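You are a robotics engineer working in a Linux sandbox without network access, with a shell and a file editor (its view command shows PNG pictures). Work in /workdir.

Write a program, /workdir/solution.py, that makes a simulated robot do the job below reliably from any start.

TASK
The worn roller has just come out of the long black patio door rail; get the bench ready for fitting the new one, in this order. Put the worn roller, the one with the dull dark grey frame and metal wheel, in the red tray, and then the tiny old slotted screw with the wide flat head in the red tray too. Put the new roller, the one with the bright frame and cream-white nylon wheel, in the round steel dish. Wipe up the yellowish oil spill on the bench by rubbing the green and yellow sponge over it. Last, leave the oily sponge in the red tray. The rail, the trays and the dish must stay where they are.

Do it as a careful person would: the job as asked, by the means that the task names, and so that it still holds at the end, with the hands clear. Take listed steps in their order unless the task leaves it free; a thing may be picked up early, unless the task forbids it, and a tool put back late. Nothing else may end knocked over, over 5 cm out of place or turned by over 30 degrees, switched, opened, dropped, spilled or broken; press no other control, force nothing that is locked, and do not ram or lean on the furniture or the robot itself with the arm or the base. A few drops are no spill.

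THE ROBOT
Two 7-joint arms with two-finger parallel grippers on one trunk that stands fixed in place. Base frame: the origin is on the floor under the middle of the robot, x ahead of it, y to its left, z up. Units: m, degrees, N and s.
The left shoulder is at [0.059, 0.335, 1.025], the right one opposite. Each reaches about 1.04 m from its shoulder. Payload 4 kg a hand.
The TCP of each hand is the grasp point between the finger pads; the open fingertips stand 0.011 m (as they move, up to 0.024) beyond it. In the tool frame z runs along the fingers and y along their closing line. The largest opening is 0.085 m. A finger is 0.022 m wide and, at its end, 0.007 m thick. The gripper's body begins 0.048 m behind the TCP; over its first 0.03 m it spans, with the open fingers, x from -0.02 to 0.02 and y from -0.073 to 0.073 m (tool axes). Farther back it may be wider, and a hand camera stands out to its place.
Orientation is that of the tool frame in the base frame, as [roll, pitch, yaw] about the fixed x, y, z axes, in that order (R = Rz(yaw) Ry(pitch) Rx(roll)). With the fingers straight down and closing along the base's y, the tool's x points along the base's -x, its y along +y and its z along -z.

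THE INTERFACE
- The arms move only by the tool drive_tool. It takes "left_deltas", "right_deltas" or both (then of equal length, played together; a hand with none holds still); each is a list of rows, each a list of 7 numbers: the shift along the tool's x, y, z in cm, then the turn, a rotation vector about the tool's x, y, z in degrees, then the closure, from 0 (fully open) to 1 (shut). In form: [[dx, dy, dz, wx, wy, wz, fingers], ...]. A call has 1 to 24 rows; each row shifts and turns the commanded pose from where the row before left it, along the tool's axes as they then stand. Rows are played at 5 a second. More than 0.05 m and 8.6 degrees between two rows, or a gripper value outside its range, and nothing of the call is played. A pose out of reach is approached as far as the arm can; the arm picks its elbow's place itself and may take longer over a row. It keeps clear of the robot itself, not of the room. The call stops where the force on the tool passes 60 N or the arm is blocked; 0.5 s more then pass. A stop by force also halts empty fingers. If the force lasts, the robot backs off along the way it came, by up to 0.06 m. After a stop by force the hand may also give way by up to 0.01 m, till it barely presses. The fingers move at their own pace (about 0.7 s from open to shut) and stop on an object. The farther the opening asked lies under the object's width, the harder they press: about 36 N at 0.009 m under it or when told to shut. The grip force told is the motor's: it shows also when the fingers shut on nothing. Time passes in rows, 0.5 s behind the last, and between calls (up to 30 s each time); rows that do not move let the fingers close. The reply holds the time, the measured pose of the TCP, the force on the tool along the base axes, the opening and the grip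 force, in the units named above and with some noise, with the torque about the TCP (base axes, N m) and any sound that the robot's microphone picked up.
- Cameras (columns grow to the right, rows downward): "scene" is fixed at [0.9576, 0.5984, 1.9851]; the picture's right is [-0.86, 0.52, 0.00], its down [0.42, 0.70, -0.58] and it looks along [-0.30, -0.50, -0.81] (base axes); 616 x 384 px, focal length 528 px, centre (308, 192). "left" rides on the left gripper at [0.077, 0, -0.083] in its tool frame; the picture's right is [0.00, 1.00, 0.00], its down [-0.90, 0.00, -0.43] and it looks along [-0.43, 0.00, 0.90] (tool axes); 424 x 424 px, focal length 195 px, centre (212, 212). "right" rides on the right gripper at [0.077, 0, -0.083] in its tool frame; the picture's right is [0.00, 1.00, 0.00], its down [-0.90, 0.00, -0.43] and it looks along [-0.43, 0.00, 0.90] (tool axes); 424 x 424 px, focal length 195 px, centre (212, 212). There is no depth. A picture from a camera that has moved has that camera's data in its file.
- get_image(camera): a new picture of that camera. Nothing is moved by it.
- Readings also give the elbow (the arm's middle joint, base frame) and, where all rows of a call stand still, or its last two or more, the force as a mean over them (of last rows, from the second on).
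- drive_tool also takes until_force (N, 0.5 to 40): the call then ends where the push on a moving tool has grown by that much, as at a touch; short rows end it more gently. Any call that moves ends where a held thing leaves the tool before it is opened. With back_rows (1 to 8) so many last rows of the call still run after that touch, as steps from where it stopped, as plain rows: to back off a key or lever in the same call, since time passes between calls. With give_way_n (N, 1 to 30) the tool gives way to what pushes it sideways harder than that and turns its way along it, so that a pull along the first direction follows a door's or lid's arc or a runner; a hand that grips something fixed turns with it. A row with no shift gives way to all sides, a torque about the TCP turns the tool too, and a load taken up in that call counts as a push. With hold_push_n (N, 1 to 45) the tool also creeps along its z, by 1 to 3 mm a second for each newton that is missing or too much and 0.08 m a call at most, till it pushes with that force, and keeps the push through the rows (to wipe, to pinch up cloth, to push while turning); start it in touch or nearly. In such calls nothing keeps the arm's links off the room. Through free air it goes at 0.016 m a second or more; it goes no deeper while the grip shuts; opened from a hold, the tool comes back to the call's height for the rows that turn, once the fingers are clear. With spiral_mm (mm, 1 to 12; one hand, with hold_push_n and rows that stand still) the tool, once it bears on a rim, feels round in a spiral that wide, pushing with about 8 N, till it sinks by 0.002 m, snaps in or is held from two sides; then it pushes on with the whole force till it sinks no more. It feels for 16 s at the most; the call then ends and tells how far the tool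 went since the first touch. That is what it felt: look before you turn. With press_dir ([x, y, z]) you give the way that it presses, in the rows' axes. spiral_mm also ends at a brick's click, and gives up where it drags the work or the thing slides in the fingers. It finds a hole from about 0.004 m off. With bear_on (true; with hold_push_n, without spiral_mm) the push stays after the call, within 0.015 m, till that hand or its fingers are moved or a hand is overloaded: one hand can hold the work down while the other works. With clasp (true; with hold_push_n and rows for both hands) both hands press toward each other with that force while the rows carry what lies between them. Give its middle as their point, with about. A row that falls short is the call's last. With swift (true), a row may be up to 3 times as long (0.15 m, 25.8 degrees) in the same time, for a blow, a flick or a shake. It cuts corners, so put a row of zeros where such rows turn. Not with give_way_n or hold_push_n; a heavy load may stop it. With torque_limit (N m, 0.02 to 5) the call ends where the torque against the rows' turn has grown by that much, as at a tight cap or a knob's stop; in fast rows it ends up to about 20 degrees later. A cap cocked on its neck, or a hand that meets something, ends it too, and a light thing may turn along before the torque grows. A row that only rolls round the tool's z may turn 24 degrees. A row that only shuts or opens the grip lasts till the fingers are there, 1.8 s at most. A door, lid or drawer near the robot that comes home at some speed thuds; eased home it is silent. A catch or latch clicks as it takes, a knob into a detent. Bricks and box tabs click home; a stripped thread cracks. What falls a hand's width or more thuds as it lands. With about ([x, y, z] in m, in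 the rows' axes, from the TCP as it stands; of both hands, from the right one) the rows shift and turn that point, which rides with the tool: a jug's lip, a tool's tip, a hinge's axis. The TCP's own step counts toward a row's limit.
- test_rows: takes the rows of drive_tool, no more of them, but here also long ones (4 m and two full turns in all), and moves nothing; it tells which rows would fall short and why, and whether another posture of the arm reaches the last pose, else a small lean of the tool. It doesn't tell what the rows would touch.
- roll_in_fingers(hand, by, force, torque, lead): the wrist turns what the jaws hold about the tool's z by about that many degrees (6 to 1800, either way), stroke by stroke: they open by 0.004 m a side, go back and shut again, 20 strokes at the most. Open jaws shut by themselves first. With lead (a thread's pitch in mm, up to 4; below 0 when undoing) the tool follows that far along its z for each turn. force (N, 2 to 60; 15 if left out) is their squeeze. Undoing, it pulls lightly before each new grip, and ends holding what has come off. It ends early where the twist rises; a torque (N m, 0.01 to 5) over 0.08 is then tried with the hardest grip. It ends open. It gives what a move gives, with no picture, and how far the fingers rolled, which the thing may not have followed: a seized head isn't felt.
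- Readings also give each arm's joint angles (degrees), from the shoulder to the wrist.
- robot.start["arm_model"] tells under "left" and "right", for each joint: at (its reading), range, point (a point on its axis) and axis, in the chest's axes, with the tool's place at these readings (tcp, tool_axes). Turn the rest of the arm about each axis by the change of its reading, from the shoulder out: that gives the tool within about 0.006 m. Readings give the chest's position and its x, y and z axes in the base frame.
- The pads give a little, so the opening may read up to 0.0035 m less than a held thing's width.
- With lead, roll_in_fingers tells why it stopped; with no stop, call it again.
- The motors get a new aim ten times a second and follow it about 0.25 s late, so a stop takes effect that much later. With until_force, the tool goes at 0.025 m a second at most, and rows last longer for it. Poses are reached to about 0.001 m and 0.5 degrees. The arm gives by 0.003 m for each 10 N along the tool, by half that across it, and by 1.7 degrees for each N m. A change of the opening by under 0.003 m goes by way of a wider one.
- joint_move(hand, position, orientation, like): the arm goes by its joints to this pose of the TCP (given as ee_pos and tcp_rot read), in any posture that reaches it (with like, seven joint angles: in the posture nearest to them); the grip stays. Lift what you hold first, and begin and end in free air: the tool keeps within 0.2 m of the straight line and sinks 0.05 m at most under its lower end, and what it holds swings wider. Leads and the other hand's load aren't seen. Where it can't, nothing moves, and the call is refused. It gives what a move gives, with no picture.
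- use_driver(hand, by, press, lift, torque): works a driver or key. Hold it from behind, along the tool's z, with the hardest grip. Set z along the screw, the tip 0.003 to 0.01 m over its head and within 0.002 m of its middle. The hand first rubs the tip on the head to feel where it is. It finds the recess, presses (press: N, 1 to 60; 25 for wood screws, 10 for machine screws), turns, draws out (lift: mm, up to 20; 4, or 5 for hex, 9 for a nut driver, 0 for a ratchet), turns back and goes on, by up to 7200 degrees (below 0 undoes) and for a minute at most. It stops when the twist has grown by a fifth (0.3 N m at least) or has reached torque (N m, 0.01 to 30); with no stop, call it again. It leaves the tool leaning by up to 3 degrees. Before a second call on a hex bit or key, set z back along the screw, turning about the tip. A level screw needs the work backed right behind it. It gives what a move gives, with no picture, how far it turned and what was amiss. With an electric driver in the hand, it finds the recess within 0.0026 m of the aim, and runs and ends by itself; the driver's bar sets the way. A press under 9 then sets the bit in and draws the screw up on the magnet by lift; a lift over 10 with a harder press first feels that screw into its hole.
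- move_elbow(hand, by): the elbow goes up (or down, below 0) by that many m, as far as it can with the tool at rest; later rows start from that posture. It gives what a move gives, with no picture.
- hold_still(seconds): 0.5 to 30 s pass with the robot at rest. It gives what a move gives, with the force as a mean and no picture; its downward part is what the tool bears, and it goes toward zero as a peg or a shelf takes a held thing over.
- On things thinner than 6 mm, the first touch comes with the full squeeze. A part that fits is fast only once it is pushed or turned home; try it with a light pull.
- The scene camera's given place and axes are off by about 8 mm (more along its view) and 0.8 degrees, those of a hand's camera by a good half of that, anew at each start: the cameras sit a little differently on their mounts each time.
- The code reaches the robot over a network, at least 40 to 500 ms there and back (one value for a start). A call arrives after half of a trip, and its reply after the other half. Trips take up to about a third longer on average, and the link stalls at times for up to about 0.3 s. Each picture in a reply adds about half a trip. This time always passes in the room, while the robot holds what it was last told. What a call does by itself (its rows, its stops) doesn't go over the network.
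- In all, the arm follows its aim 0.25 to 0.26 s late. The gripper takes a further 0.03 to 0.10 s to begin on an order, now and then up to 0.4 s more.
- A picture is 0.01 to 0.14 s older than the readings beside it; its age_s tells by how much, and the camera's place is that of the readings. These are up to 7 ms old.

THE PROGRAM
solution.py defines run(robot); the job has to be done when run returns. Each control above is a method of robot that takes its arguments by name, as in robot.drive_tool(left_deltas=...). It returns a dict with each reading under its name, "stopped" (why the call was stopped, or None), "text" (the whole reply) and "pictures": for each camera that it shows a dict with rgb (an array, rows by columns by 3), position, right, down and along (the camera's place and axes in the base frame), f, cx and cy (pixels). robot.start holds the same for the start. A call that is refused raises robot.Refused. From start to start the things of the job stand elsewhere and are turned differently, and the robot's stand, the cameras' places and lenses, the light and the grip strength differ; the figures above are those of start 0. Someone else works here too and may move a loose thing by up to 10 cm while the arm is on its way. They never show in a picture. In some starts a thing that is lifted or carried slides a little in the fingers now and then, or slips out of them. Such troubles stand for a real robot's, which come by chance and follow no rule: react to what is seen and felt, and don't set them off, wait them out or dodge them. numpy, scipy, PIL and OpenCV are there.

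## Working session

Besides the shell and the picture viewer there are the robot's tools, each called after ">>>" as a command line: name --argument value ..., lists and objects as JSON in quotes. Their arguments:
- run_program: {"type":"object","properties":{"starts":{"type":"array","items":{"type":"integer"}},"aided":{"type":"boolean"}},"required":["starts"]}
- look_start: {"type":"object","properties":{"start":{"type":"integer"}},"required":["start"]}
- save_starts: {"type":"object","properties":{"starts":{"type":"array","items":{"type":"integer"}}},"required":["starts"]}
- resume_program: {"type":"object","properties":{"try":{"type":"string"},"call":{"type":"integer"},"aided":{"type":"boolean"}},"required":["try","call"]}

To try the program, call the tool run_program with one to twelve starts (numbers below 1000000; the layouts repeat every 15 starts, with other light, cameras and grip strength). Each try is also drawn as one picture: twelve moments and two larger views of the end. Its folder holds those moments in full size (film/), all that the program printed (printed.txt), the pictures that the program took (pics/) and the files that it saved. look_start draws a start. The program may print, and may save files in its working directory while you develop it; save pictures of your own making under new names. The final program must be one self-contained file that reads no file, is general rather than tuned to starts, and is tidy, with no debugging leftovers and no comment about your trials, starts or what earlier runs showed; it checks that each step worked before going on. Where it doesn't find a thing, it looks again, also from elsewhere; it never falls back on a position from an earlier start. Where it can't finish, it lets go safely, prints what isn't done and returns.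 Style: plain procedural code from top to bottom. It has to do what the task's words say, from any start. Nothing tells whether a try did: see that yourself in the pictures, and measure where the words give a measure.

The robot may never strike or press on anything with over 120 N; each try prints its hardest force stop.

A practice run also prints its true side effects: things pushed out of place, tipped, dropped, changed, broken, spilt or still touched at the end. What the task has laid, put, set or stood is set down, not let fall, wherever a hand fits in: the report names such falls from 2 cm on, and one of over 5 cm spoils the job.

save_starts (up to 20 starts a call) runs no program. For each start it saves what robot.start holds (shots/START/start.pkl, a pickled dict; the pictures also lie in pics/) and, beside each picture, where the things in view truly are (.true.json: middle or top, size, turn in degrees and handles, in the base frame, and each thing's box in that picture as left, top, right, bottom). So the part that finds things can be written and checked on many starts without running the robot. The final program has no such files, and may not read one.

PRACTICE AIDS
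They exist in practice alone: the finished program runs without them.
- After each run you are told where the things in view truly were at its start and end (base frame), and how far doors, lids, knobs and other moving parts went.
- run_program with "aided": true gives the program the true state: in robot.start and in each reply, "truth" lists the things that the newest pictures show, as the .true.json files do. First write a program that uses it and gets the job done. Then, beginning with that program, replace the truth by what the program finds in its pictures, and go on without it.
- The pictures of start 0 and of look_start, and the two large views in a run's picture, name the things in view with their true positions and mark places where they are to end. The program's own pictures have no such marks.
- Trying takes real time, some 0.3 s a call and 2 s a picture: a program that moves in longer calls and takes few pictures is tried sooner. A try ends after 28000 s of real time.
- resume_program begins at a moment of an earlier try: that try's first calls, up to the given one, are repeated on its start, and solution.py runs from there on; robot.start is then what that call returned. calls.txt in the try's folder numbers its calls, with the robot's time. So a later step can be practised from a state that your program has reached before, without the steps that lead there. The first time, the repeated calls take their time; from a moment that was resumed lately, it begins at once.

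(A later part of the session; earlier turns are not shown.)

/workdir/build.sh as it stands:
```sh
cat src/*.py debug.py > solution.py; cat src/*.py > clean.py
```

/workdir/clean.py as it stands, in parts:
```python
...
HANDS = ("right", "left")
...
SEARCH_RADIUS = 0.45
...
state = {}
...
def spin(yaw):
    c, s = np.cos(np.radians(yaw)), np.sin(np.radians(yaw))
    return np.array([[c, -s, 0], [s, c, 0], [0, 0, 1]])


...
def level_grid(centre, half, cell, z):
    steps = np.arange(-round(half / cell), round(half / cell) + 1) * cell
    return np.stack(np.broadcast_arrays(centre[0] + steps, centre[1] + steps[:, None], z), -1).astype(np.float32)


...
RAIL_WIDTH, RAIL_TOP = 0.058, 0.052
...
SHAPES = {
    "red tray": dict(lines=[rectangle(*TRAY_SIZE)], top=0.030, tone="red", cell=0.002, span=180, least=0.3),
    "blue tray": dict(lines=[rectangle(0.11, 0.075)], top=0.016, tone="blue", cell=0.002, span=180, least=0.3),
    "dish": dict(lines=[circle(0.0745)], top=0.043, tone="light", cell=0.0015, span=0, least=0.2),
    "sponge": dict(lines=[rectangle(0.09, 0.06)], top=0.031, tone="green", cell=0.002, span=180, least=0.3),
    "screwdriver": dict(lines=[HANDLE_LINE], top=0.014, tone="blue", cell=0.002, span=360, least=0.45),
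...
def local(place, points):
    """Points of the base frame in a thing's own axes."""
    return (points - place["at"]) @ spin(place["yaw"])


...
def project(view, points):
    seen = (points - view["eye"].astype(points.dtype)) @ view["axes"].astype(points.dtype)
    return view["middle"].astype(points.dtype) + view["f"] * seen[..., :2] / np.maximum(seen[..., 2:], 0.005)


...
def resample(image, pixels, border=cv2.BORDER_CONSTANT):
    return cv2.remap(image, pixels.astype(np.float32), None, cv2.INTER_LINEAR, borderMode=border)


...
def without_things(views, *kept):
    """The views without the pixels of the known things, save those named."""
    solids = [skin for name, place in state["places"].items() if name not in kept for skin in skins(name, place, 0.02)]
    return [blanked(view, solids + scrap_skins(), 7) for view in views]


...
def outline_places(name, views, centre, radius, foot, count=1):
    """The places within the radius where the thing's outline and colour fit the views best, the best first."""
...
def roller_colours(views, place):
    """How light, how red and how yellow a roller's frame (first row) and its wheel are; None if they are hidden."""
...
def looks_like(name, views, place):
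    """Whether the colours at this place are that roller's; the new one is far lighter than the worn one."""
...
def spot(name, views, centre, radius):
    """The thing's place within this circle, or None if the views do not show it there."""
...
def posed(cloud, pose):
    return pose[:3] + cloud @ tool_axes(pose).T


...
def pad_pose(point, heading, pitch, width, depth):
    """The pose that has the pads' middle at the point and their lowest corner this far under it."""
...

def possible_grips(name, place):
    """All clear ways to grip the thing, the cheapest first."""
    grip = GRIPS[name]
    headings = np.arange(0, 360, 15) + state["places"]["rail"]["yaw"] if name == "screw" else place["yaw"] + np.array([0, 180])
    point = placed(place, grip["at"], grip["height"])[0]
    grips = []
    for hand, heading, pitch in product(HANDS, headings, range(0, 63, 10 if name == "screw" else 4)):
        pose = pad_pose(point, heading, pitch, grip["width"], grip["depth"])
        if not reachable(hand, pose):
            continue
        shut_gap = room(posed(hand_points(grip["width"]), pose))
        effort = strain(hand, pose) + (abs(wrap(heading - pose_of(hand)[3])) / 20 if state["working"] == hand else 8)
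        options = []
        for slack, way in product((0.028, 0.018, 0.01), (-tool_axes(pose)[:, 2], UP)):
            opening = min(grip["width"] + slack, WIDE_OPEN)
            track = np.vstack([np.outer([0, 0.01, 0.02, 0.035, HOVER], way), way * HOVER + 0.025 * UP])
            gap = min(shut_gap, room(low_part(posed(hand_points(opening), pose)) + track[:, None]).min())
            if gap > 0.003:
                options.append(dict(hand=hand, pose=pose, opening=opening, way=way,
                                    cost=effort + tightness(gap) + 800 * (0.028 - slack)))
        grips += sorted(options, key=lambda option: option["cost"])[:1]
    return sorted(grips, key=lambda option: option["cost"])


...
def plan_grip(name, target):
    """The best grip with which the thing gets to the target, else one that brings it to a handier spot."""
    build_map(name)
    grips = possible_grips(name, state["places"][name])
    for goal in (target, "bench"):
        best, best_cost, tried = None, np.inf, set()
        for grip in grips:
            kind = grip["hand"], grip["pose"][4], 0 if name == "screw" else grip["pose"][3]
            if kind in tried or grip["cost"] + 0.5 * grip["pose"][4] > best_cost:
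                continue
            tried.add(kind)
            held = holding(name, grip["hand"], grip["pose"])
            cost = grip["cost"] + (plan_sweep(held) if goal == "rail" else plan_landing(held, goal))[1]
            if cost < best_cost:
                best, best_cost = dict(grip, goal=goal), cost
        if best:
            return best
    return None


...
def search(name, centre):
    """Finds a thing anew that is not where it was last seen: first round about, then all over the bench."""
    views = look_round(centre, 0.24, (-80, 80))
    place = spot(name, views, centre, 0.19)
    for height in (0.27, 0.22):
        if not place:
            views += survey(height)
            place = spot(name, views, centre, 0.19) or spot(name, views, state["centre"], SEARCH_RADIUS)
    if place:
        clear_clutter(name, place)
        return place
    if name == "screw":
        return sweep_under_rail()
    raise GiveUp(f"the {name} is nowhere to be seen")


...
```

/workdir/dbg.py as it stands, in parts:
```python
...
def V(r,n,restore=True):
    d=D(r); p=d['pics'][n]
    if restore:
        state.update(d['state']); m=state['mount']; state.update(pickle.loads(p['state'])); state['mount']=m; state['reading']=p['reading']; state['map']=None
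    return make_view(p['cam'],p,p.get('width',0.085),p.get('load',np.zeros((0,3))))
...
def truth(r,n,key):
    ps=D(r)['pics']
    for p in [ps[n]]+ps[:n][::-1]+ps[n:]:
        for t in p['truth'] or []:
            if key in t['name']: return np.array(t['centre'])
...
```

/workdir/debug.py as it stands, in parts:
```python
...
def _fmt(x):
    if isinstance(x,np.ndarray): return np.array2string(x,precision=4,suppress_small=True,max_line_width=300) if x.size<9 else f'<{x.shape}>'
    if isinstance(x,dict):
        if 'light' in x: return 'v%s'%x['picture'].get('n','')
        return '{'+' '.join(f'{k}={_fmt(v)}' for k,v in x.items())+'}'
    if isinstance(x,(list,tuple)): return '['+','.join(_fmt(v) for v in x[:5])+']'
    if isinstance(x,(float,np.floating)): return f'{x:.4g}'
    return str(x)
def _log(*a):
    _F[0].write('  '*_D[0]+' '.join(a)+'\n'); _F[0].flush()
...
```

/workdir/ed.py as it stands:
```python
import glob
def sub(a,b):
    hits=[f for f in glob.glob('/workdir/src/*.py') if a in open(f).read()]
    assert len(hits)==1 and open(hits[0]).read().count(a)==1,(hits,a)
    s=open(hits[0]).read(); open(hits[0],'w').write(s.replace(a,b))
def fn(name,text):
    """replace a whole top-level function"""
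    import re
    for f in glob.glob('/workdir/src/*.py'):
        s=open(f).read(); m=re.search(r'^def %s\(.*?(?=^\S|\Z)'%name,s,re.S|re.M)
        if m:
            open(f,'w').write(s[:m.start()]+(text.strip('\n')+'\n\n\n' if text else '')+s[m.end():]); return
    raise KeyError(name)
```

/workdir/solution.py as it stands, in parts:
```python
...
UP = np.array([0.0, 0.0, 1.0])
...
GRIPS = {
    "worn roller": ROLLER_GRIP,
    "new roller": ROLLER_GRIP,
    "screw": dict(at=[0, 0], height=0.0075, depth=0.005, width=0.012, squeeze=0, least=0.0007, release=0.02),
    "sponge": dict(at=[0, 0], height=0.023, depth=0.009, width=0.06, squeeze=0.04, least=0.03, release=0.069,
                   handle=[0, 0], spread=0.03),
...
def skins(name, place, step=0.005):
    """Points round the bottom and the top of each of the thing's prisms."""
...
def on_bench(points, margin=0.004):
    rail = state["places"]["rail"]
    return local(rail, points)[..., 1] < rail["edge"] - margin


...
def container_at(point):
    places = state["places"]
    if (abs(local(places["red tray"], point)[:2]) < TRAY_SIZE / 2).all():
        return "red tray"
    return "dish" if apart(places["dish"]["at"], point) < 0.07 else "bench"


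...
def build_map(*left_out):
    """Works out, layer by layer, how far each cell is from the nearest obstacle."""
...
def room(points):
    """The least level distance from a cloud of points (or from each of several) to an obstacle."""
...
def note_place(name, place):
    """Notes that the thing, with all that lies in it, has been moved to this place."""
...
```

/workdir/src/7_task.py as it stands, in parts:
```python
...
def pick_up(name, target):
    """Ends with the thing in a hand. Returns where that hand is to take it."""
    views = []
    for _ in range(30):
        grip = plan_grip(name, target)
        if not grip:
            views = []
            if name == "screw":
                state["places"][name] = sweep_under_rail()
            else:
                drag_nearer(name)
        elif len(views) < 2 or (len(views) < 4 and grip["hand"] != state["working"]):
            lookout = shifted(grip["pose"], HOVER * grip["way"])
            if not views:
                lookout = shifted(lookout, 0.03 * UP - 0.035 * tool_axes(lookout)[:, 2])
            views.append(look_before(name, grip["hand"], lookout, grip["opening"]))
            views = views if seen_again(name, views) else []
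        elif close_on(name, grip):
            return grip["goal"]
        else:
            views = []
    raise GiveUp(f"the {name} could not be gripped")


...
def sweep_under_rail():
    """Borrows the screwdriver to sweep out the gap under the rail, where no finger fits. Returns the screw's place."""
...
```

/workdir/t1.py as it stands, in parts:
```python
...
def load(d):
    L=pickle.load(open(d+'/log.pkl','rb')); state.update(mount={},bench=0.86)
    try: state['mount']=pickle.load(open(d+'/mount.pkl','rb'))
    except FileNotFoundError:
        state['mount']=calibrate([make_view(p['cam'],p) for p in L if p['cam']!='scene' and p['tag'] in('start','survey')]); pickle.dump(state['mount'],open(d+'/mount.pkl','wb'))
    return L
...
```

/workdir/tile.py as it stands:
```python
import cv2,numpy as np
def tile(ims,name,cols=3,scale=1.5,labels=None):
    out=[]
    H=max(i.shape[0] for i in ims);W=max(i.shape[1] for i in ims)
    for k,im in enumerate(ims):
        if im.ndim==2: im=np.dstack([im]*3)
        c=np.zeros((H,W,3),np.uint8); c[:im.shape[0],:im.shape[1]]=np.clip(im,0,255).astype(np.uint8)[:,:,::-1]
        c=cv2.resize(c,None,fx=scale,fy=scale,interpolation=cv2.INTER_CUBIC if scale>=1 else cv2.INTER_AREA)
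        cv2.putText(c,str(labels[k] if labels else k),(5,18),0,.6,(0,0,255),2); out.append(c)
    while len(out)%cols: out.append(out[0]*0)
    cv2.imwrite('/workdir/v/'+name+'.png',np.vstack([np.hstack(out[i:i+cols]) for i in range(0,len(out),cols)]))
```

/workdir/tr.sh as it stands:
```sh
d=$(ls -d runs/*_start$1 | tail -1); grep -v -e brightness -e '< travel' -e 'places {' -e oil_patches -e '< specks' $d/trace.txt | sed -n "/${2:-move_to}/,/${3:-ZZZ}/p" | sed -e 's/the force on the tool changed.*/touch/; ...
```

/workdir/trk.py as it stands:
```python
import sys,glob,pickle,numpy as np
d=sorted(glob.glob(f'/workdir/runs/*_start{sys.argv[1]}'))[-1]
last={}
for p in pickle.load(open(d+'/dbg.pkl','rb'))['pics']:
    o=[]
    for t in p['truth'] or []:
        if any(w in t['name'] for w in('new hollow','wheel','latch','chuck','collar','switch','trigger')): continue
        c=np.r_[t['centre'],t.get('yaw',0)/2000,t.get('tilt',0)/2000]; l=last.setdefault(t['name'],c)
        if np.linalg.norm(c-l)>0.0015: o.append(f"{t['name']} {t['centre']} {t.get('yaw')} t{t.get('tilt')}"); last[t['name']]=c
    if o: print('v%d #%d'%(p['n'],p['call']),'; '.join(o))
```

```bash
cd /workdir; cat > t14.py <<'E'
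import glob,pickle,re,numpy as np,clean as S
N={'worn roller':'worn door roller','new roller':'new nylon roller','screw':'old slotted screw','sponge':'sponge'}
for d in sorted(glob.glob('/workdir/runs/02[2678]*')):
    P=pickle.load(open(d+'/dbg.pkl','rb'))['pics']; o=[]
    for p in P:
        h=pickle.loads(p['state']).get('held')
        if h and h['name'] in N and p['truth'] and 'pose' in p:
            t=[t for t in p['truth'] if t['name']==N[h['name']]]
            if not t: o.append('-');continue
            t=t[0]; e=S.posed(h['foot'],p['pose']); e[2]+=S.SHAPES[h['name']]['top']/2
            o.append('%s%s t%s'%(h['name'][:2],np.round((t['centre']-e)*1000).astype(int),t.get('tilt')) if np.abs(t['centre']-e).max()>0.0035 or (t.get('tilt') or 0)>6 else '.')
    print(d[-12:],' '.join(o[:8]))
E
python t14.py; grep -h DROP runs/029*/trace.txt
```

```text
/022_start10 . . . . .
/022_start11 . . . . .
/022_start12 . . . sp[ 4 -2 -4] tNone sp[ 4 -2 -4] tNone
/022_start13 . sc[-7  6 -3] t78 . sp[ 4 -1 -4] tNone sp[ 4 -1 -4] tNone
s/022_start6 . sc[-5 -5 -2] t79 . . .
s/022_start7 . . . . .
s/022_start8 . . . sp[ 3 -1 -4] tNone sp[ 4 -1 -4] tNone
s/022_start9 . . . . sp[ 0  0 -4] tNone
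026_start120 . . . . .
026_start121 
026_start122 . . . sp[ 4 -4 -1] tNone sp[ 3 -4 -1] tNone
026_start123 . . . . .
026_start124 . sc[ 3 -7  1] t6 . . .
026_start125 . . . sp[ 0 -2 -4] tNone sp[-1 -2 -4] tNone
026_start126 . sc[-2  2 -4] t79 . sp[ 2 -1 -4] tNone sp[ 3 -1 -4] tNone
026_start127 . sc[ -62 -129  -70] t0 - - -
027_start121 . . . sp[ 0  1 -4] tNone sp[ 0  1 -4] tNone
027_start127 . . . . .
027_start128 . . . sp[ 3 -2 -4] tNone sp[ 3 -2 -4] tNone
027_start129 . . . . .
027_start130 . . . sp[ 5  2 -2] tNone sp[ 5  2 -3] tNone
027_start131 . . . . .
027_start132 . . . sp[ 4 -2 -2] tNone .
027_start133 .
027_start134 . sc[-1  1  1] t7 . sp[ 2  1 -4] tNone . sp[ 0  0 -4] tNone
028_start130 . . . sp[ 5  4 -3] tNone sp[ 4  3 -3] tNone
028_start133 . sc[ 0  4 -4] t77 . sp[ 1 -1 -4] tNone sp[ 1 -1 -4] tNone
028_start135 . . . sp[ 1 -1 -4] tNone sp[ 2 -1 -4] tNone
028_start136 . . . sp[ 2 -2 -4] tNone sp[ 2  2 -4] tNone sp[ 3  2 -4] tNone
028_start137 . . . sp[ 5 -3 -3] tNone sp[ 4 -3 -3] tNone
028_start138 . . . . .
028_start139 . sc[1 0 1] t12 . . .
028_start140 . . . sp[ 0 -1 -4] tNone sp[ 0 -1 -4] tNone
028_start141 . sc[-6 -5 -3] t76 . . .
028_start142 . . . . .
        DROP worn roller [0.5599 0.1151 0.9579]
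        DROP worn roller [0.5854 0.1319 0.9554]
        DROP screw [0.6135 0.1038 0.929 ]
        DROP new roller [ 0.5511 -0.3103  0.9266]
    DROP sponge [ 0.635  -0.1087  0.9031]
        DROP worn roller [0.7184 0.3058 0.9302]
        DROP screw [0.64   0.2634 0.9353]
          DROP screwdriver [0.5272 0.0392 0.94  ]
        DROP worn roller [0.6053 0.1968 0.9519]
        DROP screw [0.7402 0.2056 0.9135]
        DROP new roller [ 0.6266 -0.2912  0.927 ]
        DROP worn roller [0.5366 0.1291 0.953 ]
```

```bash
cd /workdir; cat dbg.py crop.py | head -60; sh tr.sh 138 DROP | grep -e spot -e DROP | head -5;  python trk.py 138 | tail -1; sh tr.sh 146 DROP | grep -e spot -e DROP | head -4; python trk.py 146 | tail -1;  sh tr.sh 143 'DROP screw' | grep -e spot -e DROP | head -4; python trk.py 143 | head -4
```

```text
import pickle,glob,sys,time
from clean import *
import clean
from tile import tile
np.set_printoptions(precision=4,suppress=True,linewidth=200)
def rundir(r): return sorted(glob.glob(f'/workdir/runs/{r}' if '_' in str(r) else f'/workdir/runs/*_start{r}'))[-1]
_C={}
def D(r):
    if r not in _C: _C.clear(); _C[r]=pickle.load(open(rundir(r)+'/dbg.pkl','rb'))
    return _C[r]
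def V(r,n,restore=True):
    d=D(r); p=d['pics'][n]
    if restore:
        state.update(d['state']); m=state['mount']; state.update(pickle.loads(p['state'])); state['mount']=m; state['reading']=p['reading']; state['map']=None
    return make_view(p['cam'],p,p.get('width',0.085),p.get('load',np.zeros((0,3))))
def show(r,ns,cols=4,scale=1,mask=False):
    ims=[]
    for n in ns:
        v=V(r,n); im=v['picture']['rgb'].copy()
        if mask: im[cv2.morphologyEx(v['free'],cv2.MORPH_GRADIENT,np.ones((2,2)))>0]=(0,255,0)
        ims.append(im)
    tile(ims,'o1',cols,scale,list(ns))
if __name__=='__main__':
    ns=[int(x) for x in sys.argv[2:]]; show(sys.argv[1],ns,min(4,len(ns)),1 if len(ns)<=8 else 0.8,True)
def allruns(first=16): return [r.split('/')[-1] for r in sorted(glob.glob('/workdir/runs/*_start*')) if int(r.split('/')[-1][:3])>=first and glob.glob(r+'/dbg.pkl') and 'guess_bench' in open(r+'/trace.txt').read()]
def truth(r,n,key):
    ps=D(r)['pics']
    for p in [ps[n]]+ps[:n][::-1]+ps[n:]:
        for t in p['truth'] or []:
            if key in t['name']: return np.array(t['centre'])
def pmap(f,xs):
    import multiprocessing as mp; cv2.setNumThreads(1)
    with mp.Pool(int(__import__('os').cpu_count() and len(__import__('os').sched_getaffinity(0)))) as P: return P.map(f,xs,1)
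from dbg import *
r=sys.argv[1]; key=sys.argv[2]; half=float(sys.argv[3]); ims=[]; ns=[int(x) for x in sys.argv[4:]]
for n in ns:
    v=V(r,n); t=truth(r,n,key); print(n,t)
    ims.append(resample(v['picture']['rgb'],project(v,level_grid(t,half,half/120,t[2]))))
tile(ims,'o1',min(6,len(ns)),1,ns)
 DROP worn roller [0.5599 0.1151 0.9579]
 < spot worn roller [v13,v14] [0.7162 0.2253 0.9355] 0.19 => None 
 < spot worn roller [v13,v14,v15,v16,v17] [0.7162 0.2253 0.9355] 0.19 => None 
 < spot worn roller [v13,v14,v15,v16,v17] [ 0.6551 -0.0476 0.8598] 0.45 => None (3.7s)
 < spot worn roller [v13,v14,v15,v16,v17] [0.7162 0.2253 0.9355] 0.19 => None 
v13 #49 worn door roller [0.552, 0.115, 0.92] -76.0 t10
 DROP worn roller [0.5366 0.1291 0.953 ]
 < spot worn roller [v13,v14] [0.6676 0.2198 0.935 ] 0.19 => None 
 < spot worn roller [v13,v14,v15,v16,v17] [0.6676 0.2198 0.935 ] 0.19 => None 
 < spot worn roller [v13,v14,v15,v16,v17] [ 0.6333 -0.0689 0.8598] 0.45 => None (3.4s)
v13 #49 worn door roller [0.572, 0.107, 0.874] 174.0 t90
 DROP screw [0.64 0.2634 0.9353]
 < spot screw [v20,v21] [0.6541 0.2901 0.9354] 0.19 => {at=[0.6601 0.2931 0.8599] yaw=0 score=0} 
 < spot blue tray [v22] [0.8833 0.1056 0.8599] 0.008 => {at=[0.8844 0.0951 0.8599] score=0.3071 yaw=0.02657} 
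 < spot blue tray [v22] [0.8833 0.1056 0.8599] 0.12 => {at=[0.8844 0.0951 0.8599] score=0.3079 yaw=0.001806} 
v13 #44 worn door roller [0.714, 0.323, 0.942] -66.0 t1
v14 #51 worn door roller [0.732, 0.301, 0.871] -40.0 t0
v20 #78 old slotted screw [0.659, 0.294, 0.864] -15.0 t79
v24 #103 flat screwdriver [0.59, -0.014, 0.873] -150.0 t22
```

```bash
cd /workdir; sh tr.sh 143 'DROP screw' | grep -e 'spot screw' -e plan_grip -e '> s' -e close_on | head -12; python - <<'E'
from dbg import *
ims=[]
for r,key,ns in(('029_start138','worn door',(13,14,19,23)),('029_start146','worn door',(13,14,19,23)),('029_start143','slotted',(20,21,22,23))):
  for n in ns:
    v=V(r,n); t=truth(r,n,key)
    ims.append(resample(v['picture']['rgb'],project(v,level_grid(t,0.06,0.06/120,t[2]))))
tile(ims,'o1',4,1,list(range(12)))
E
```

```text
 > search screw [0.6541 0.2901 0.9354]
 < spot screw [v20,v21] [0.6541 0.2901 0.9354] 0.19 => {at=[0.6601 0.2931 0.8599] yaw=0 score=0} 
 < plan_grip screw red tray => None 
 > sweep_under_rail
 < plan_grip screwdriver rail => {hand=right pose=[ 0.8405 -0.1495 0.8891 352.8202 28. ] opening=0.056 way=[-0.4658 0.0587 0.8829] cost=22.47 goal=bench} 
 < spot screwdriver [v22] [ 0.7989 -0.1442 0.8599] 0.015 => {at=[ 0.7994 -0.1441 0.8599] score=0.7032 yaw=172.9} 
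 < plan_grip screwdriver rail => {hand=right pose=[ 0.841 -0.1493 0.8891 352.9112 28. ] opening=0.056 way=[-0.4659 0.0579 0.8829] cost=14.47 goal=bench} 
 < spot screwdriver [v23] [ 0.7994 -0.1441 0.8599] 0.015 => {at=[ 0.799 -0.1438 0.8599] score=0.7065 yaw=172.9} 
 < spot screwdriver [v22,v23] [ 0.799 -0.1438 0.8599] 0.008 => {at=[ 0.7993 -0.1442 0.8599] score=0.7068 yaw=173.2} 
 < plan_grip screwdriver rail => {hand=right pose=[ 0.8408 -0.1492 0.8891 353.1553 28. ] opening=0.056 way=[-0.4661 0.056 0.8829] cost=14.46 goal=bench} 
 > close_on screwdriver {hand=right pose=[ 0.8408 -0.1492 0.8891 353.1553 28. ] opening=0.056 way=[-0.4661 0.056 0.8829] cost=14.46 goal=bench}
 < close_on => True (23.6s)
```

View /workdir/v/o1.png

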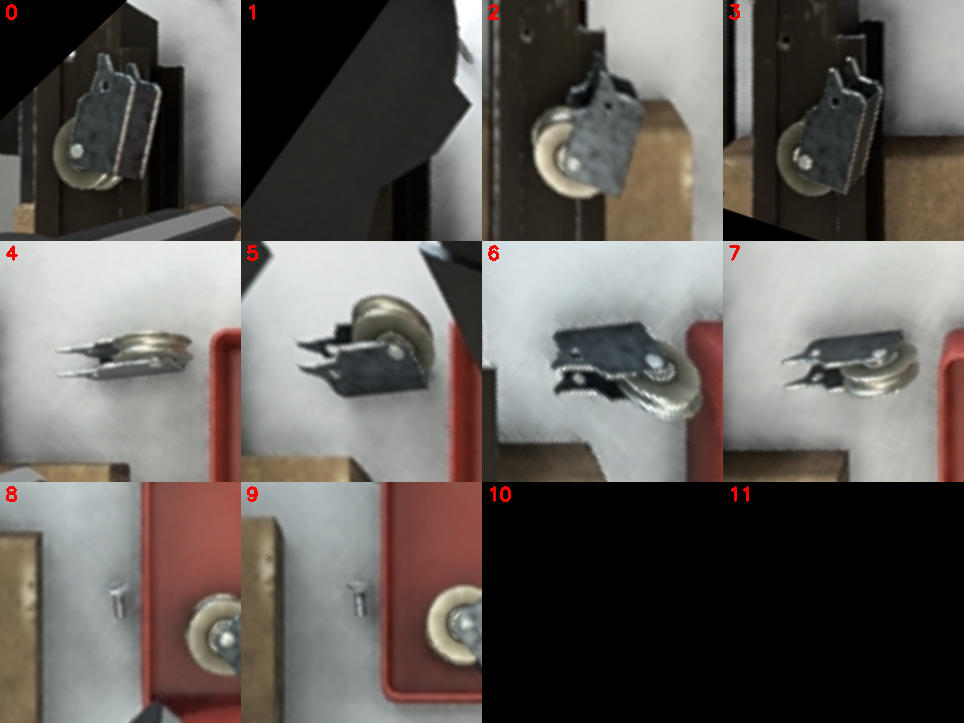

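```bash
cd /workdir; sh build.sh; python - <<'E'
from dbg import *
r='029_start138'
vs=[V(r,n) for n in range(13,25)]; t=truth(r,13,'worn door')
for name,sel in(('all',vs),('13',vs[:1]),('19',vs[6:7]),('23',vs[10:11])):
    for dz in(0,0.003,0.006):
        w=without_things(sel,'worn roller','rail','red tray','dish')
        p=outline_places('worn roller',w,t,0.02,state['bench']+RAIL_TOP+dz)
        if p: p=p[0]; print(name,dz,p['at'],round(p['yaw']),p['side'],round(p['score'],3),looks_like('worn roller',w,p),np.round(roller_colours(w,p),2).tolist())
print(state['places'].keys())
E
```

```text
all 0 [0.5487 0.1145 0.9118] -77 1 0.209 True [[-1.149999976158142, -0.05000000074505806, -0.0], [-0.9300000071525574, 0.029999999329447746, 0.15000000596046448]]
all 0.003 [0.5506 0.1141 0.9148] -78 1 0.279 True [[-1.1100000143051147, -0.05000000074505806, 0.0], [-1.0099999904632568, 0.05000000074505806, 0.1599999964237213]]
all 0.006 [0.5496 0.1148 0.9178] -78 1 0.24 True [[-1.1699999570846558, -0.05999999865889549, -0.0], [-1.4299999475479126, 0.05999999865889549, 0.15000000596046448]]
13 0 [0.5468 0.113  0.9118] -78 1 0.324 True [[-1.1299999952316284, -0.09000000357627869, -0.0], [-1.6699999570846558, 0.10999999940395355, 0.15000000596046448]]
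13 0.003 [0.5497 0.1135 0.9148] -78 1 0.304 True [[-1.1299999952316284, -0.09000000357627869, -0.009999999776482582], [-1.649999976158142, 0.10999999940395355, 0.15000000596046448]]
13 0.006 [0.5526 0.1136 0.9178] -78 1 0.302 True [[-1.1299999952316284, -0.09000000357627869, -0.009999999776482582], [-1.6399999856948853, 0.10999999940395355, 0.15000000596046448]]
19 0 [0.5644 0.1062 0.9118] 95 -1 0.073 False [[-0.18000000715255737, 0.0, 0.009999999776482582], [-1.409999966621399, 0.009999999776482582, 0.019999999552965164]]
19 0.003 [0.5615 0.103  0.9148] 98 -1 0.07 False [[-0.18000000715255737, 0.0, 0.009999999776482582], [-1.5099999904632568, 0.009999999776482582, 0.05000000074505806]]
19 0.006 [0.5606 0.1004 0.9178] 97 -1 0.067 False [[-0.17000000178813934, 0.0, 0.009999999776482582], [-1.4500000476837158, 0.019999999552965164, 0.03999999910593033]]
23 0 [0.5607 0.0972 0.9118] 86 1 0.191 False [[-1.7100000381469727, -0.029999999329447746, 0.019999999552965164], [-0.6299999952316284, 0.009999999776482582, -0.0]]
23 0.003 [0.5618 0.0992 0.9148] 87 1 0.164 False [[-1.3600000143051147, -0.019999999552965164, 0.009999999776482582], [-0.6499999761581421, 0.009999999776482582, 0.0]]
23 0.006 [0.5628 0.0983 0.9178] 90 1 0.163 False [[-1.2699999809265137, -0.029999999329447746, 0.009999999776482582], [-0.6200000047683716, 0.009999999776482582, 0.0]]
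dict_keys(['red tray', 'dish', 'rail', 'board', 'blue tray', 'sponge', 'screwdriver', 'new roller'])
```

```bash
cd /workdir; python - <<'E'
from ed import *
sub('''def possible_grips(name, place):
    """All clear ways to grip the thing, the cheapest first."""''','''def possible_grips(name, place, offsets=(0,)):
    """All clear ways to grip the thing, this far off the pads' middle, the cheapest first."""''')
sub('''    for hand, heading, pitch in product(HANDS, headings, range(0, 63, 10 if name == "screw" else 4)):
        pose = pad_pose(point, heading, pitch, grip["width"], grip["depth"])''','''    for hand, heading, pitch, offset in product(HANDS, headings, range(0, 63, 10 if name == "screw" else 4), offsets):
        pose = pad_pose(point + spin(heading) @ [offset, 0, 0], heading, pitch, grip["width"], grip["depth"])''')
sub('''    grips = possible_grips(name, state["places"][name])
    for goal''','''    grips = possible_grips(name, state["places"][name])
    if name == "screw" and not grips:
        grips = possible_grips(name, state["places"][name], (-0.0065, 0.0065))
    for goal''')
sub('''            place = spot(name, views, centre, 0.19) or spot(name, views, state["centre"], SEARCH_RADIUS)
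    if place:''','''            place = spot(name, views, centre, 0.19) or spot(name, views, state["centre"], SEARCH_RADIUS)
    if not place and name != "screw":               # views do not agree on a thing that lies askew
        glimpses = [spot(name, [view], view["eye"], 0.19) for view in views]
        place = max(filter(None, glimpses), key=lambda glimpse: glimpse["score"], default=None)
    if place:''')
sub('''            if name == "screw":
                state["places"][name] = sweep_under_rail()
            else:''','''            if name == "screw" and abs(local(state["places"]["rail"], state["places"][name]["at"])[1]) < RAIL_WIDTH:
                state["places"][name] = sweep_under_rail()
            else:''')
E
sh build.sh; python - <<'E'
from dbg import *
V('029_start143',22); state['places']['screw']=dict(at=np.array([0.6601,0.2931,0.8599]),yaw=0,side=1,score=0)
print(plan_grip('screw','red tray'))
for r in('029_start138','029_start146'):
  vs=[V(r,n) for n in range(13,25)]
  for v in vs:
    p=spot('worn roller',[v],v['eye'],0.19)
    if p: print(r,v['picture']['n'],p)
E
```

```text
{'hand': 'left', 'pose': array([  0.6499,   0.2931,   0.8884, 359.7642,  10.    ]), 'opening': 0.04, 'way': array([-0.1736,  0.0007,  0.9848]), 'cost': np.float64(23.016266226497404), 'goal': 'red tray'}
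029_start138 13 {'at': array([0.5468, 0.1129, 0.9118]), 'side': 1, 'score': np.float64(0.3257753041425734), 'yaw': np.float64(-77.93103386485768)}
029_start138 20 {'at': array([0.5526, 0.1131, 0.9118]), 'side': 1, 'score': np.float64(0.3057679057015039), 'yaw': np.float64(-77.09393124382467)}
029_start138 21 {'at': array([0.5488, 0.1131, 0.9118]), 'side': 1, 'score': np.float64(0.3570614303699946), 'yaw': np.float64(-78.14173289210868)}
```

```bash
cd /workdir; cat > movetest.py <<'E'

# ---- test: the believed place of each thing is made wrong once, as if it had been moved
_rng=np.random.default_rng(); _moved=set(); _pick_up=pick_up; _deliver=deliver
def _mislead(name):
    if name in _moved or name in('screwdriver','bench','home','worn roller'): return
    _moved.add(name); p=state['places'][name]; build_map(name,*[o for o in GRIPS if o in state['places'] and container_at(state['places'][o]['at'])==name])
    for _ in range(200):
        q=dict(p,at=p['at']+spin(_rng.uniform(0,360))@[_rng.uniform(0.03,0.1),0,0],yaw=p['yaw']+(name!='dish')*_rng.uniform(-25,25))
        if on_bench(q['at'],0.03) and room(skins(name,q)[0]+0.013*UP)>0.004: break
    _log('MISLEAD',name,_fmt(q['at']-p['at'])); c=state['clutter'].copy(); note_place(name,q); state['clutter']=c
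def pick_up(name,target):
    _mislead(name); return _pick_up(name,target)
def deliver(target):
    if _rng.random()<0.5: _mislead(target)
    return _deliver(target)
_run2=run
def run(robot):
    _moved.clear(); _run2(robot)
E
cat src/*.py debug.py movetest.py > solution.py; python -c "import solution"
```

```text
(no output)
```

>>> run_program --starts '[143,144,145,146,147,149]' --aided true

```text
start 143: the program ran to its end; ended at 352 s after 166 calls; force stops 0; side effects: none; picture: runs/030_start143/film.png
truly, at the start (base frame, m): worn door roller middle [0.518, 0.183, 0.918], turned -70.0 degrees; red scrap tray middle [0.73, 0.27, 0.875], turned -90.0 degrees; old slotted screw middle [0.492, -0.033, 0.868], turned -114.0 degrees; new nylon roller middle [0.803, -0.297, 0.867], turned 128.0 degrees; parts dish middle [0.552, -0.183, 0.882], turned 133.0 degrees; sponge middle [0.77, 0.12, 0.876]; worn wheel at the rail's vice end middle [0.502, 0.199, 0.918], turned to 0.0 degrees (shut 0.0, open 360.0); deck board offcut middle [0.538, 0.334, 0.872], turned -90.0 degrees; driver chuck middle [0.503, -0.329, 0.885], turned to -0.0 degrees (shut 0.0, open 360.0); torque collar middle [0.501, -0.356, 0.885], turned to 80.0 degrees (shut 0.0, open 240.0); direction switch middle [0.469, -0.406, 0.885], slid to 0.014 (shut 0.0, open 0.014); driver trigger middle [0.539, -0.394, 0.885], slid to -0.0 (shut 0.0, open 0.008); cordless driver middle [0.549, -0.42, 0.885], turned 86.0 degrees; orange front battery latch middle [0.643, -0.398, 0.885], turned to -0.0 degrees (shut 0.0, open 7.0); orange-latched battery middle [0.633, -0.426, 0.885], turned 86.0 degrees
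truly, at the end (base frame, m): worn door roller middle [0.728, 0.228, 0.871], turned -45.0 degrees; red scrap tray middle [0.73, 0.27, 0.875], turned -90.0 degrees; old slotted screw middle [0.765, 0.253, 0.872], turned -83.0 degrees; new nylon roller middle [0.548, -0.19, 0.871], turned -165.0 degrees; parts dish middle [0.552, -0.183, 0.882], turned 133.0 degrees; sponge middle [0.728, 0.293, 0.88]; direction switch middle [0.469, -0.406, 0.885], slid to 0.014 (shut 0.0, open 0.014); cordless driver middle [0.549, -0.42, 0.885], turned 86.0 degrees; torque collar middle [0.501, -0.356, 0.885], turned to 80.0 degrees (shut 0.0, open 240.0); patio door rail middle [0.529, 0.57, 0.898], turned -90.0 degrees; driver trigger middle [0.539, -0.394, 0.885], slid to -0.0 (shut 0.0, open 0.008); driver chuck middle [0.503, -0.329, 0.885], turned to -0.0 degrees (shut 0.0, open 360.0); deck board offcut middle [0.538, 0.334, 0.872], turned -90.0 degrees; orange-latched battery middle [0.633, -0.426, 0.885], turned 86.0 degrees
truly, parts that move: worn wheel at the rail's vice end turns from 0 (shut) to 360 (open) degrees: 0 at the start, 0 to 1.1 on the way, 1.1 at the end; driver chuck turns from 0 (shut) to 360 (open) degrees: -0 at the start, -0 to -0 on the way, -0 at the end; torque collar turns from 0 (shut) to 240 (open) degrees: 80 at the start, 80 to 80 on the way, 80 at the end; direction switch slides from 0 (shut) to 14 (open) mm: 14 at the start, 14 to 14 on the way, 14 at the end; driver trigger slides from 0 (shut) to 8 (open) mm: -0 at the start, -0 to -0 on the way, -0 at the end; orange front battery latch turns from 0 (shut) to 7 (open) degrees: -0 at the start, -0 to -0 on the way, -0 at the end; nylon roller wheel turns from 0 (shut) to 360 (open) degrees: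 -0 at the start, -1.5 to -0 on the way, -1.1 at the end; pliers handle turns from 0 (shut) to 26 (open) degrees: 11 at the start, 11 to 11 on the way, 11 at the end
The job is done.

start 144: the program ran to its end; ended at 348 s after 160 calls; force stops 0; side effects: none; picture: runs/030_start144/film.png
truly, at the start (base frame, m): worn door roller middle [0.518, 0.133, 0.918], turned -70.0 degrees; red scrap tray middle [0.73, 0.22, 0.875], turned -90.0 degrees; old slotted screw middle [0.484, 0.103, 0.868], turned -33.0 degrees; new nylon roller middle [0.746, -0.341, 0.867], turned 75.0 degrees; parts dish middle [0.575, -0.204, 0.882], turned 33.0 degrees; sponge middle [0.881, -0.054, 0.876]; worn wheel at the rail's vice end middle [0.502, 0.149, 0.918], turned to 0.0 degrees (shut 0.0, open 360.0); driver chuck middle [0.503, -0.378, 0.885], turned to -0.0 degrees (shut 0.0, open 360.0); torque collar middle [0.502, -0.406, 0.885], turned to 80.0 degrees (shut 0.0, open 240.0); direction switch middle [0.469, -0.456, 0.885], slid to 0.014 (shut 0.0, open 0.014); driver trigger middle [0.539, -0.444, 0.885], slid to -0.0 (shut 0.0, open 0.008); deck board offcut middle [0.538, 0.284, 0.872], turned -90.0 degrees; cordless driver middle [0.549, -0.47, 0.885], turned 86.0 degrees; orange front battery latch middle [0.643, -0.448, 0.885], turned to -0.0 degrees (shut 0.0, open 7.0); orange-latched battery middle [0.633, -0.476, 0.885], turned 86.0 degrees; nylon roller wheel middle [0.749, -0.364, 0.867], turned to -0.0 degrees (shut 0.0, open 360.0)
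truly, at the end (base frame, m): worn door roller middle [0.716, 0.193, 0.871], turned -3.0 degrees; red scrap tray middle [0.73, 0.22, 0.875], turned -90.0 degrees; old slotted screw middle [0.767, 0.202, 0.872], turned -33.0 degrees; new nylon roller middle [0.577, -0.195, 0.871], turned 29.0 degrees; parts dish middle [0.575, -0.204, 0.882], turned 33.0 degrees; sponge middle [0.729, 0.244, 0.88]; direction switch middle [0.469, -0.456, 0.885], slid to 0.014 (shut 0.0, open 0.014); patio door rail middle [0.529, 0.52, 0.898], turned -90.0 degrees; torque collar middle [0.502, -0.406, 0.885], turned to 80.0 degrees (shut 0.0, open 240.0); driver chuck middle [0.503, -0.378, 0.885], turned to -0.0 degrees (shut 0.0, open 360.0); cordless driver middle [0.549, -0.47, 0.885], turned 86.0 degrees; driver trigger middle [0.539, -0.444, 0.885], slid to -0.0 (shut 0.0, open 0.008); deck board offcut middle [0.538, 0.284, 0.872], turned -90.0 degrees; orange-latched battery middle [0.633, -0.476, 0.885], turned 86.0 degrees; orange front battery latch middle [0.643, -0.448, 0.885], turned to -0.0 degrees (shut 0.0, open 7.0); nylon roller wheel middle [0.563, -0.214, 0.871], turned to -0.8 degrees (shut 0.0, open 360.0)
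truly, parts that move: worn wheel at the rail's vice end turns from 0 (shut) to 360 (open) degrees: 0 at the start, 0 to 5.4 on the way, 5.4 at the end; driver chuck turns from 0 (shut) to 360 (open) degrees: -0 at the start, -0 to -0 on the way, -0 at the end; torque collar turns from 0 (shut) to 240 (open) degrees: 80 at the start, 80 to 80 on the way, 80 at the end; direction switch slides from 0 (shut) to 14 (open) mm: 14 at the start, 14 to 14 on the way, 14 at the end; driver trigger slides from 0 (shut) to 8 (open) mm: -0 at the start, -0 to -0 on the way, -0 at the end; orange front battery latch turns from 0 (shut) to 7 (open) degrees: -0 at the start, -0 to -0 on the way, -0 at the end; nylon roller wheel turns from 0 (shut) to 360 (open) degrees: -0 at the start, -1.4 to -0 on the way, -0.8 at the end; pliers handle turns from 0 (shut) to 26 (open) degrees: 11 at the start, 11 to 11 on the way, 11 at the end
The job is done.

start 145: the program ran to its end; ended at 318 s after 158 calls; force stops 0; side effects: none; picture: runs/030_start145/film.png
truly, at the start (base frame, m): worn door roller middle [0.568, 0.083, 0.918], turned -70.0 degrees; red scrap tray middle [0.78, 0.17, 0.875], turned -90.0 degrees; old slotted screw middle [0.586, -0.149, 0.868], turned -101.0 degrees; new nylon roller middle [0.822, -0.104, 0.867], turned -160.0 degrees; parts dish middle [0.584, -0.263, 0.882], turned -164.0 degrees; sponge middle [0.932, -0.079, 0.876]; worn wheel at the rail's vice end middle [0.552, 0.099, 0.918], turned to 0.0 degrees (shut 0.0, open 360.0); deck board offcut middle [0.588, 0.234, 0.872], turned -90.0 degrees; driver chuck middle [0.553, -0.429, 0.885], turned to -0.0 degrees (shut 0.0, open 360.0); torque collar middle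 [0.551, -0.456, 0.885], turned to 80.0 degrees (shut 0.0, open 240.0); direction switch middle [0.519, -0.506, 0.885], slid to 0.014 (shut 0.0, open 0.014); patio door rail middle [0.579, 0.47, 0.898], turned -90.0 degrees; driver trigger middle [0.589, -0.494, 0.885], slid to -0.0 (shut 0.0, open 0.008); cordless driver middle [0.599, -0.52, 0.885], turned 86.0 degrees
truly, at the end (base frame, m): worn door roller middle [0.767, 0.149, 0.871], turned 0.0 degrees; red scrap tray middle [0.78, 0.17, 0.875], turned -90.0 degrees; old slotted screw middle [0.814, 0.155, 0.872], turned -14.0 degrees; new nylon roller middle [0.58, -0.271, 0.871], turned -165.0 degrees; parts dish middle [0.584, -0.263, 0.882], turned -164.0 degrees; sponge middle [0.779, 0.197, 0.88]; direction switch middle [0.519, -0.506, 0.885], slid to 0.014 (shut 0.0, open 0.014); torque collar middle [0.551, -0.456, 0.885], turned to 80.0 degrees (shut 0.0, open 240.0); patio door rail middle [0.579, 0.47, 0.898], turned -90.0 degrees; driver chuck middle [0.553, -0.429, 0.885], turned to -0.0 degrees (shut 0.0, open 360.0); cordless driver middle [0.599, -0.52, 0.885], turned 86.0 degrees; driver trigger middle [0.589, -0.494, 0.885], slid to -0.0 (shut 0.0, open 0.008); nylon roller wheel middle [0.598, -0.256, 0.871], turned to -1.9 degrees (shut 0.0, open 360.0); deck board offcut middle [0.588, 0.234, 0.872], turned -90.0 degrees; orange front battery latch middle [0.693, -0.498, 0.885], turned to -0.0 degrees (shut 0.0, open 7.0); orange-latched battery middle [0.683, -0.526, 0.885], turned 86.0 degrees
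truly, parts that move: worn wheel at the rail's vice end turns from 0 (shut) to 360 (open) degrees: 0 at the start, 0 to 3.3 on the way, 3.3 at the end; driver chuck turns from 0 (shut) to 360 (open) degrees: -0 at the start, -0 to -0 on the way, -0 at the end; torque collar turns from 0 (shut) to 240 (open) degrees: 80 at the start, 80 to 80 on the way, 80 at the end; direction switch slides from 0 (shut) to 14 (open) mm: 14 at the start, 14 to 14 on the way, 14 at the end; driver trigger slides from 0 (shut) to 8 (open) mm: -0 at the start, -0 to -0 on the way, -0 at the end; orange front battery latch turns from 0 (shut) to 7 (open) degrees: -0 at the start, -0 to -0 on the way, -0 at the end; nylon roller wheel turns from 0 (shut) to 360 (open) degrees: -0 at the start, -2 to -0 on the way, -1.9 at the end; pliers handle turns from 0 (shut) to 26 (open) degrees: 11 at the start, 11 to 11 on the way, 11 at the end
The job is done.

start 146: the program ran to its end; ended at 406 s after 166 calls; force stops 0; side effects: none; picture: runs/030_start146/film.png
truly, at the start (base frame, m): worn door roller middle [0.468, 0.083, 0.918], turned -70.0 degrees; red scrap tray middle [0.68, 0.17, 0.875], turned -90.0 degrees; new nylon roller middle [0.792, -0.32, 0.867], turned -15.0 degrees; parts dish middle [0.458, -0.217, 0.882], turned -169.0 degrees; sponge middle [0.739, -0.121, 0.876]; worn wheel at the rail's vice end middle [0.452, 0.099, 0.918], turned to 0.0 degrees (shut 0.0, open 360.0); deck board offcut middle [0.488, 0.234, 0.872], turned -90.0 degrees; driver chuck middle [0.453, -0.429, 0.885], turned to -0.0 degrees (shut 0.0, open 360.0); torque collar middle [0.451, -0.456, 0.885], turned to 80.0 degrees (shut 0.0, open 240.0); driver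 trigger middle [0.489, -0.494, 0.885], slid to -0.0 (shut 0.0, open 0.008); direction switch middle [0.419, -0.506, 0.885], slid to 0.014 (shut 0.0, open 0.014); cordless driver middle [0.499, -0.52, 0.885], turned 86.0 degrees; orange front battery latch middle [0.593, -0.498, 0.885], turned to -0.0 degrees (shut 0.0, open 7.0)
truly, at the end (base frame, m): worn door roller middle [0.68, 0.128, 0.871], turned -45.0 degrees; red scrap tray middle [0.681, 0.169, 0.875], turned -90.0 degrees; old slotted screw middle [0.715, 0.152, 0.872], turned -139.0 degrees; new nylon roller middle [0.462, -0.212, 0.871], turned 13.0 degrees; parts dish middle [0.458, -0.217, 0.882], turned -169.0 degrees; sponge middle [0.679, 0.194, 0.88]; patio door rail middle [0.479, 0.47, 0.898], turned -90.0 degrees; direction switch middle [0.419, -0.506, 0.885], slid to 0.014 (shut 0.0, open 0.014); torque collar middle [0.451, -0.456, 0.885], turned to 80.0 degrees (shut 0.0, open 240.0); driver chuck middle [0.453, -0.429, 0.885], turned to -0.0 degrees (shut 0.0, open 360.0); cordless driver middle [0.499, -0.52, 0.885], turned 86.0 degrees; driver trigger middle [0.489, -0.494, 0.885], slid to -0.0 (shut 0.0, open 0.008); orange front battery latch middle [0.593, -0.498, 0.885], turned to -0.0 degrees (shut 0.0, open 7.0); orange-latched battery middle [0.583, -0.526, 0.885], turned 86.0 degrees; nylon roller wheel middle [0.444, -0.226, 0.871], turned to 2.8 degrees (shut 0.0, open 360.0); deck board offcut middle [0.488, 0.234, 0.872], turned -90.0 degrees
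truly, parts that move: worn wheel at the rail's vice end turns from 0 (shut) to 360 (open) degrees: 0 at the start, 0 to 2.5 on the way, 2.5 at the end; driver chuck turns from 0 (shut) to 360 (open) degrees: -0 at the start, -0 to -0 on the way, -0 at the end; torque collar turns from 0 (shut) to 240 (open) degrees: 80 at the start, 80 to 80 on the way, 80 at the end; driver trigger slides from 0 (shut) to 8 (open) mm: -0 at the start, -0 to -0 on the way, -0 at the end; direction switch slides from 0 (shut) to 14 (open) mm: 14 at the start, 14 to 14 on the way, 14 at the end; orange front battery latch turns from 0 (shut) to 7 (open) degrees: -0 at the start, -0 to -0 on the way, -0 at the end; nylon roller wheel turns from 0 (shut) to 360 (open) degrees: -0 at the start, -0 to 2.8 on the way, 2.8 at the end; pliers handle turns from 0 (shut) to 26 (open) degrees: 11 at the start, 11 to 11 on the way, 11 at the end
The job is done.

start 147: the program ran to its end; ended at 378 s after 176 calls; force stops 0; side effects: none; picture: runs/030_start147/film.png
truly, at the start (base frame, m): worn door roller middle [0.568, 0.133, 0.918], turned -70.0 degrees; red scrap tray middle [0.78, 0.22, 0.875], turned -90.0 degrees; new nylon roller middle [0.804, -0.078, 0.867], turned 127.0 degrees; parts dish middle [0.612, -0.236, 0.882], turned 175.0 degrees; sponge middle [0.82, 0.07, 0.876]; worn wheel at the rail's vice end middle [0.552, 0.149, 0.918], turned to 0.0 degrees (shut 0.0, open 360.0); deck board offcut middle [0.588, 0.284, 0.872], turned -90.0 degrees; driver chuck middle [0.553, -0.379, 0.885], turned to -0.0 degrees (shut 0.0, open 360.0); torque collar middle [0.551, -0.406, 0.885], turned to 80.0 degrees (shut 0.0, open 240.0)
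truly, at the end (base frame, m): worn door roller middle [0.768, 0.197, 0.871], turned -1.0 degrees; red scrap tray middle [0.78, 0.22, 0.875], turned -90.0 degrees; old slotted screw middle [0.816, 0.201, 0.872], turned -47.0 degrees; new nylon roller middle [0.606, -0.238, 0.871], turned 136.0 degrees; parts dish middle [0.612, -0.236, 0.882], turned 175.0 degrees; sponge middle [0.78, 0.246, 0.88]; direction switch middle [0.519, -0.456, 0.885], slid to 0.014 (shut 0.0, open 0.014); torque collar middle [0.551, -0.406, 0.885], turned to 80.0 degrees (shut 0.0, open 240.0); driver chuck middle [0.553, -0.379, 0.885], turned to -0.0 degrees (shut 0.0, open 360.0); patio door rail middle [0.579, 0.52, 0.898], turned -90.0 degrees; cordless driver middle [0.599, -0.47, 0.885], turned 86.0 degrees; driver trigger middle [0.589, -0.444, 0.885], slid to -0.0 (shut 0.0, open 0.008); deck board offcut middle [0.588, 0.284, 0.872], turned -90.0 degrees; nylon roller wheel middle [0.627, -0.245, 0.871], turned to 0.9 degrees (shut 0.0, open 360.0)
truly, parts that move: worn wheel at the rail's vice end turns from 0 (shut) to 360 (open) degrees: 0 at the start, 0 to 2.9 on the way, 2.9 at the end; driver chuck turns from 0 (shut) to 360 (open) degrees: -0 at the start, -0 to -0 on the way, -0 at the end; torque collar turns from 0 (shut) to 240 (open) degrees: 80 at the start, 80 to 80 on the way, 80 at the end; direction switch slides from 0 (shut) to 14 (open) mm: 14 at the start, 14 to 14 on the way, 14 at the end; driver trigger slides from 0 (shut) to 8 (open) mm: -0 at the start, -0 to -0 on the way, -0 at the end; nylon roller wheel turns from 0 (shut) to 360 (open) degrees: -0 at the start, -0 to 1.6 on the way, 0.9 at the end; orange front battery latch turns from 0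 (shut) to 7 (open) degrees: -0 at the start, -0 to -0 on the way, -0 at the end; pliers handle turns from 0 (shut) to 26 (open) degrees: 11 at the start, 11 to 11 on the way, 11 at the end
The job is done.

start 149: the program ran to its end; ended at 425 s after 181 calls; force stops 0; side effects: none; picture: runs/030_start149/film.png
truly, at the start (base frame, m): worn door roller middle [0.568, 0.133, 0.918], turned -70.0 degrees; red scrap tray middle [0.78, 0.22, 0.875], turned -90.0 degrees; old slotted screw middle [0.517, 0.036, 0.868], turned 93.0 degrees; new nylon roller middle [0.993, -0.087, 0.867], turned 128.0 degrees; parts dish middle [0.576, -0.211, 0.882], turned -73.0 degrees; sponge middle [0.82, 0.07, 0.876]; driver chuck middle [0.553, -0.379, 0.885], turned to -0.0 degrees (shut 0.0, open 360.0); worn wheel at the rail's vice end middle [0.552, 0.149, 0.918], turned to 0.0 degrees (shut 0.0, open 360.0); torque collar middle [0.551, -0.406, 0.885], turned to 80.0 degrees (shut 0.0, open 240.0); direction switch middle [0.519, -0.456, 0.885], slid to 0.014 (shut 0.0, open 0.014); driver trigger middle [0.589, -0.444, 0.885], slid to -0.0 (shut 0.0, open 0.008); cordless driver middle [0.599, -0.47, 0.885], turned 86.0 degrees; deck board offcut middle [0.588, 0.284, 0.872], turned -90.0 degrees
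truly, at the end (base frame, m): worn door roller middle [0.767, 0.196, 0.871], turned -1.0 degrees; red scrap tray middle [0.78, 0.22, 0.875], turned -90.0 degrees; old slotted screw middle [0.813, 0.2, 0.872], turned 93.0 degrees; new nylon roller middle [0.578, -0.217, 0.871], turned -165.0 degrees; parts dish middle [0.576, -0.211, 0.882], turned -73.0 degrees; sponge middle [0.777, 0.245, 0.88]; direction switch middle [0.519, -0.456, 0.885], slid to 0.014 (shut 0.0, open 0.014); torque collar middle [0.551, -0.406, 0.885], turned to 80.0 degrees (shut 0.0, open 240.0); driver chuck middle [0.553, -0.379, 0.885], turned to -0.0 degrees (shut 0.0, open 360.0); patio door rail middle [0.579, 0.52, 0.898], turned -90.0 degrees; cordless driver middle [0.599, -0.47, 0.885], turned 86.0 degrees; driver trigger middle [0.589, -0.444, 0.885], slid to -0.0 (shut 0.0, open 0.008); deck board offcut middle [0.588, 0.284, 0.872], turned -90.0 degrees; orange-latched battery middle [0.683, -0.476, 0.885], turned 86.0 degrees; orange front battery latch middle [0.693, -0.448, 0.885], turned to -0.0 degrees (shut 0.0, open 7.0)
truly, parts that move: driver chuck turns from 0 (shut) to 360 (open) degrees: -0 at the start, -0 to -0 on the way, -0 at the end; worn wheel at the rail's vice end turns from 0 (shut) to 360 (open) degrees: 0 at the start, 0 to 2 on the way, 2 at the end; torque collar turns from 0 (shut) to 240 (open) degrees: 80 at the start, 80 to 80 on the way, 80 at the end; direction switch slides from 0 (shut) to 14 (open) mm: 14 at the start, 14 to 14 on the way, 14 at the end; driver trigger slides from 0 (shut) to 8 (open) mm: -0 at the start, -0 to -0 on the way, -0 at the end; orange front battery latch turns from 0 (shut) to 7 (open) degrees: -0 at the start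, -0 to -0 on the way, -0 at the end; nylon roller wheel turns from 0 (shut) to 360 (open) degrees: -0 at the start, -2.1 to -0 on the way, -1.8 at the end; pliers handle turns from 0 (shut) to 26 (open) degrees: 11 at the start, 11 to 11 on the way, 11 at the end
The job is done.
```

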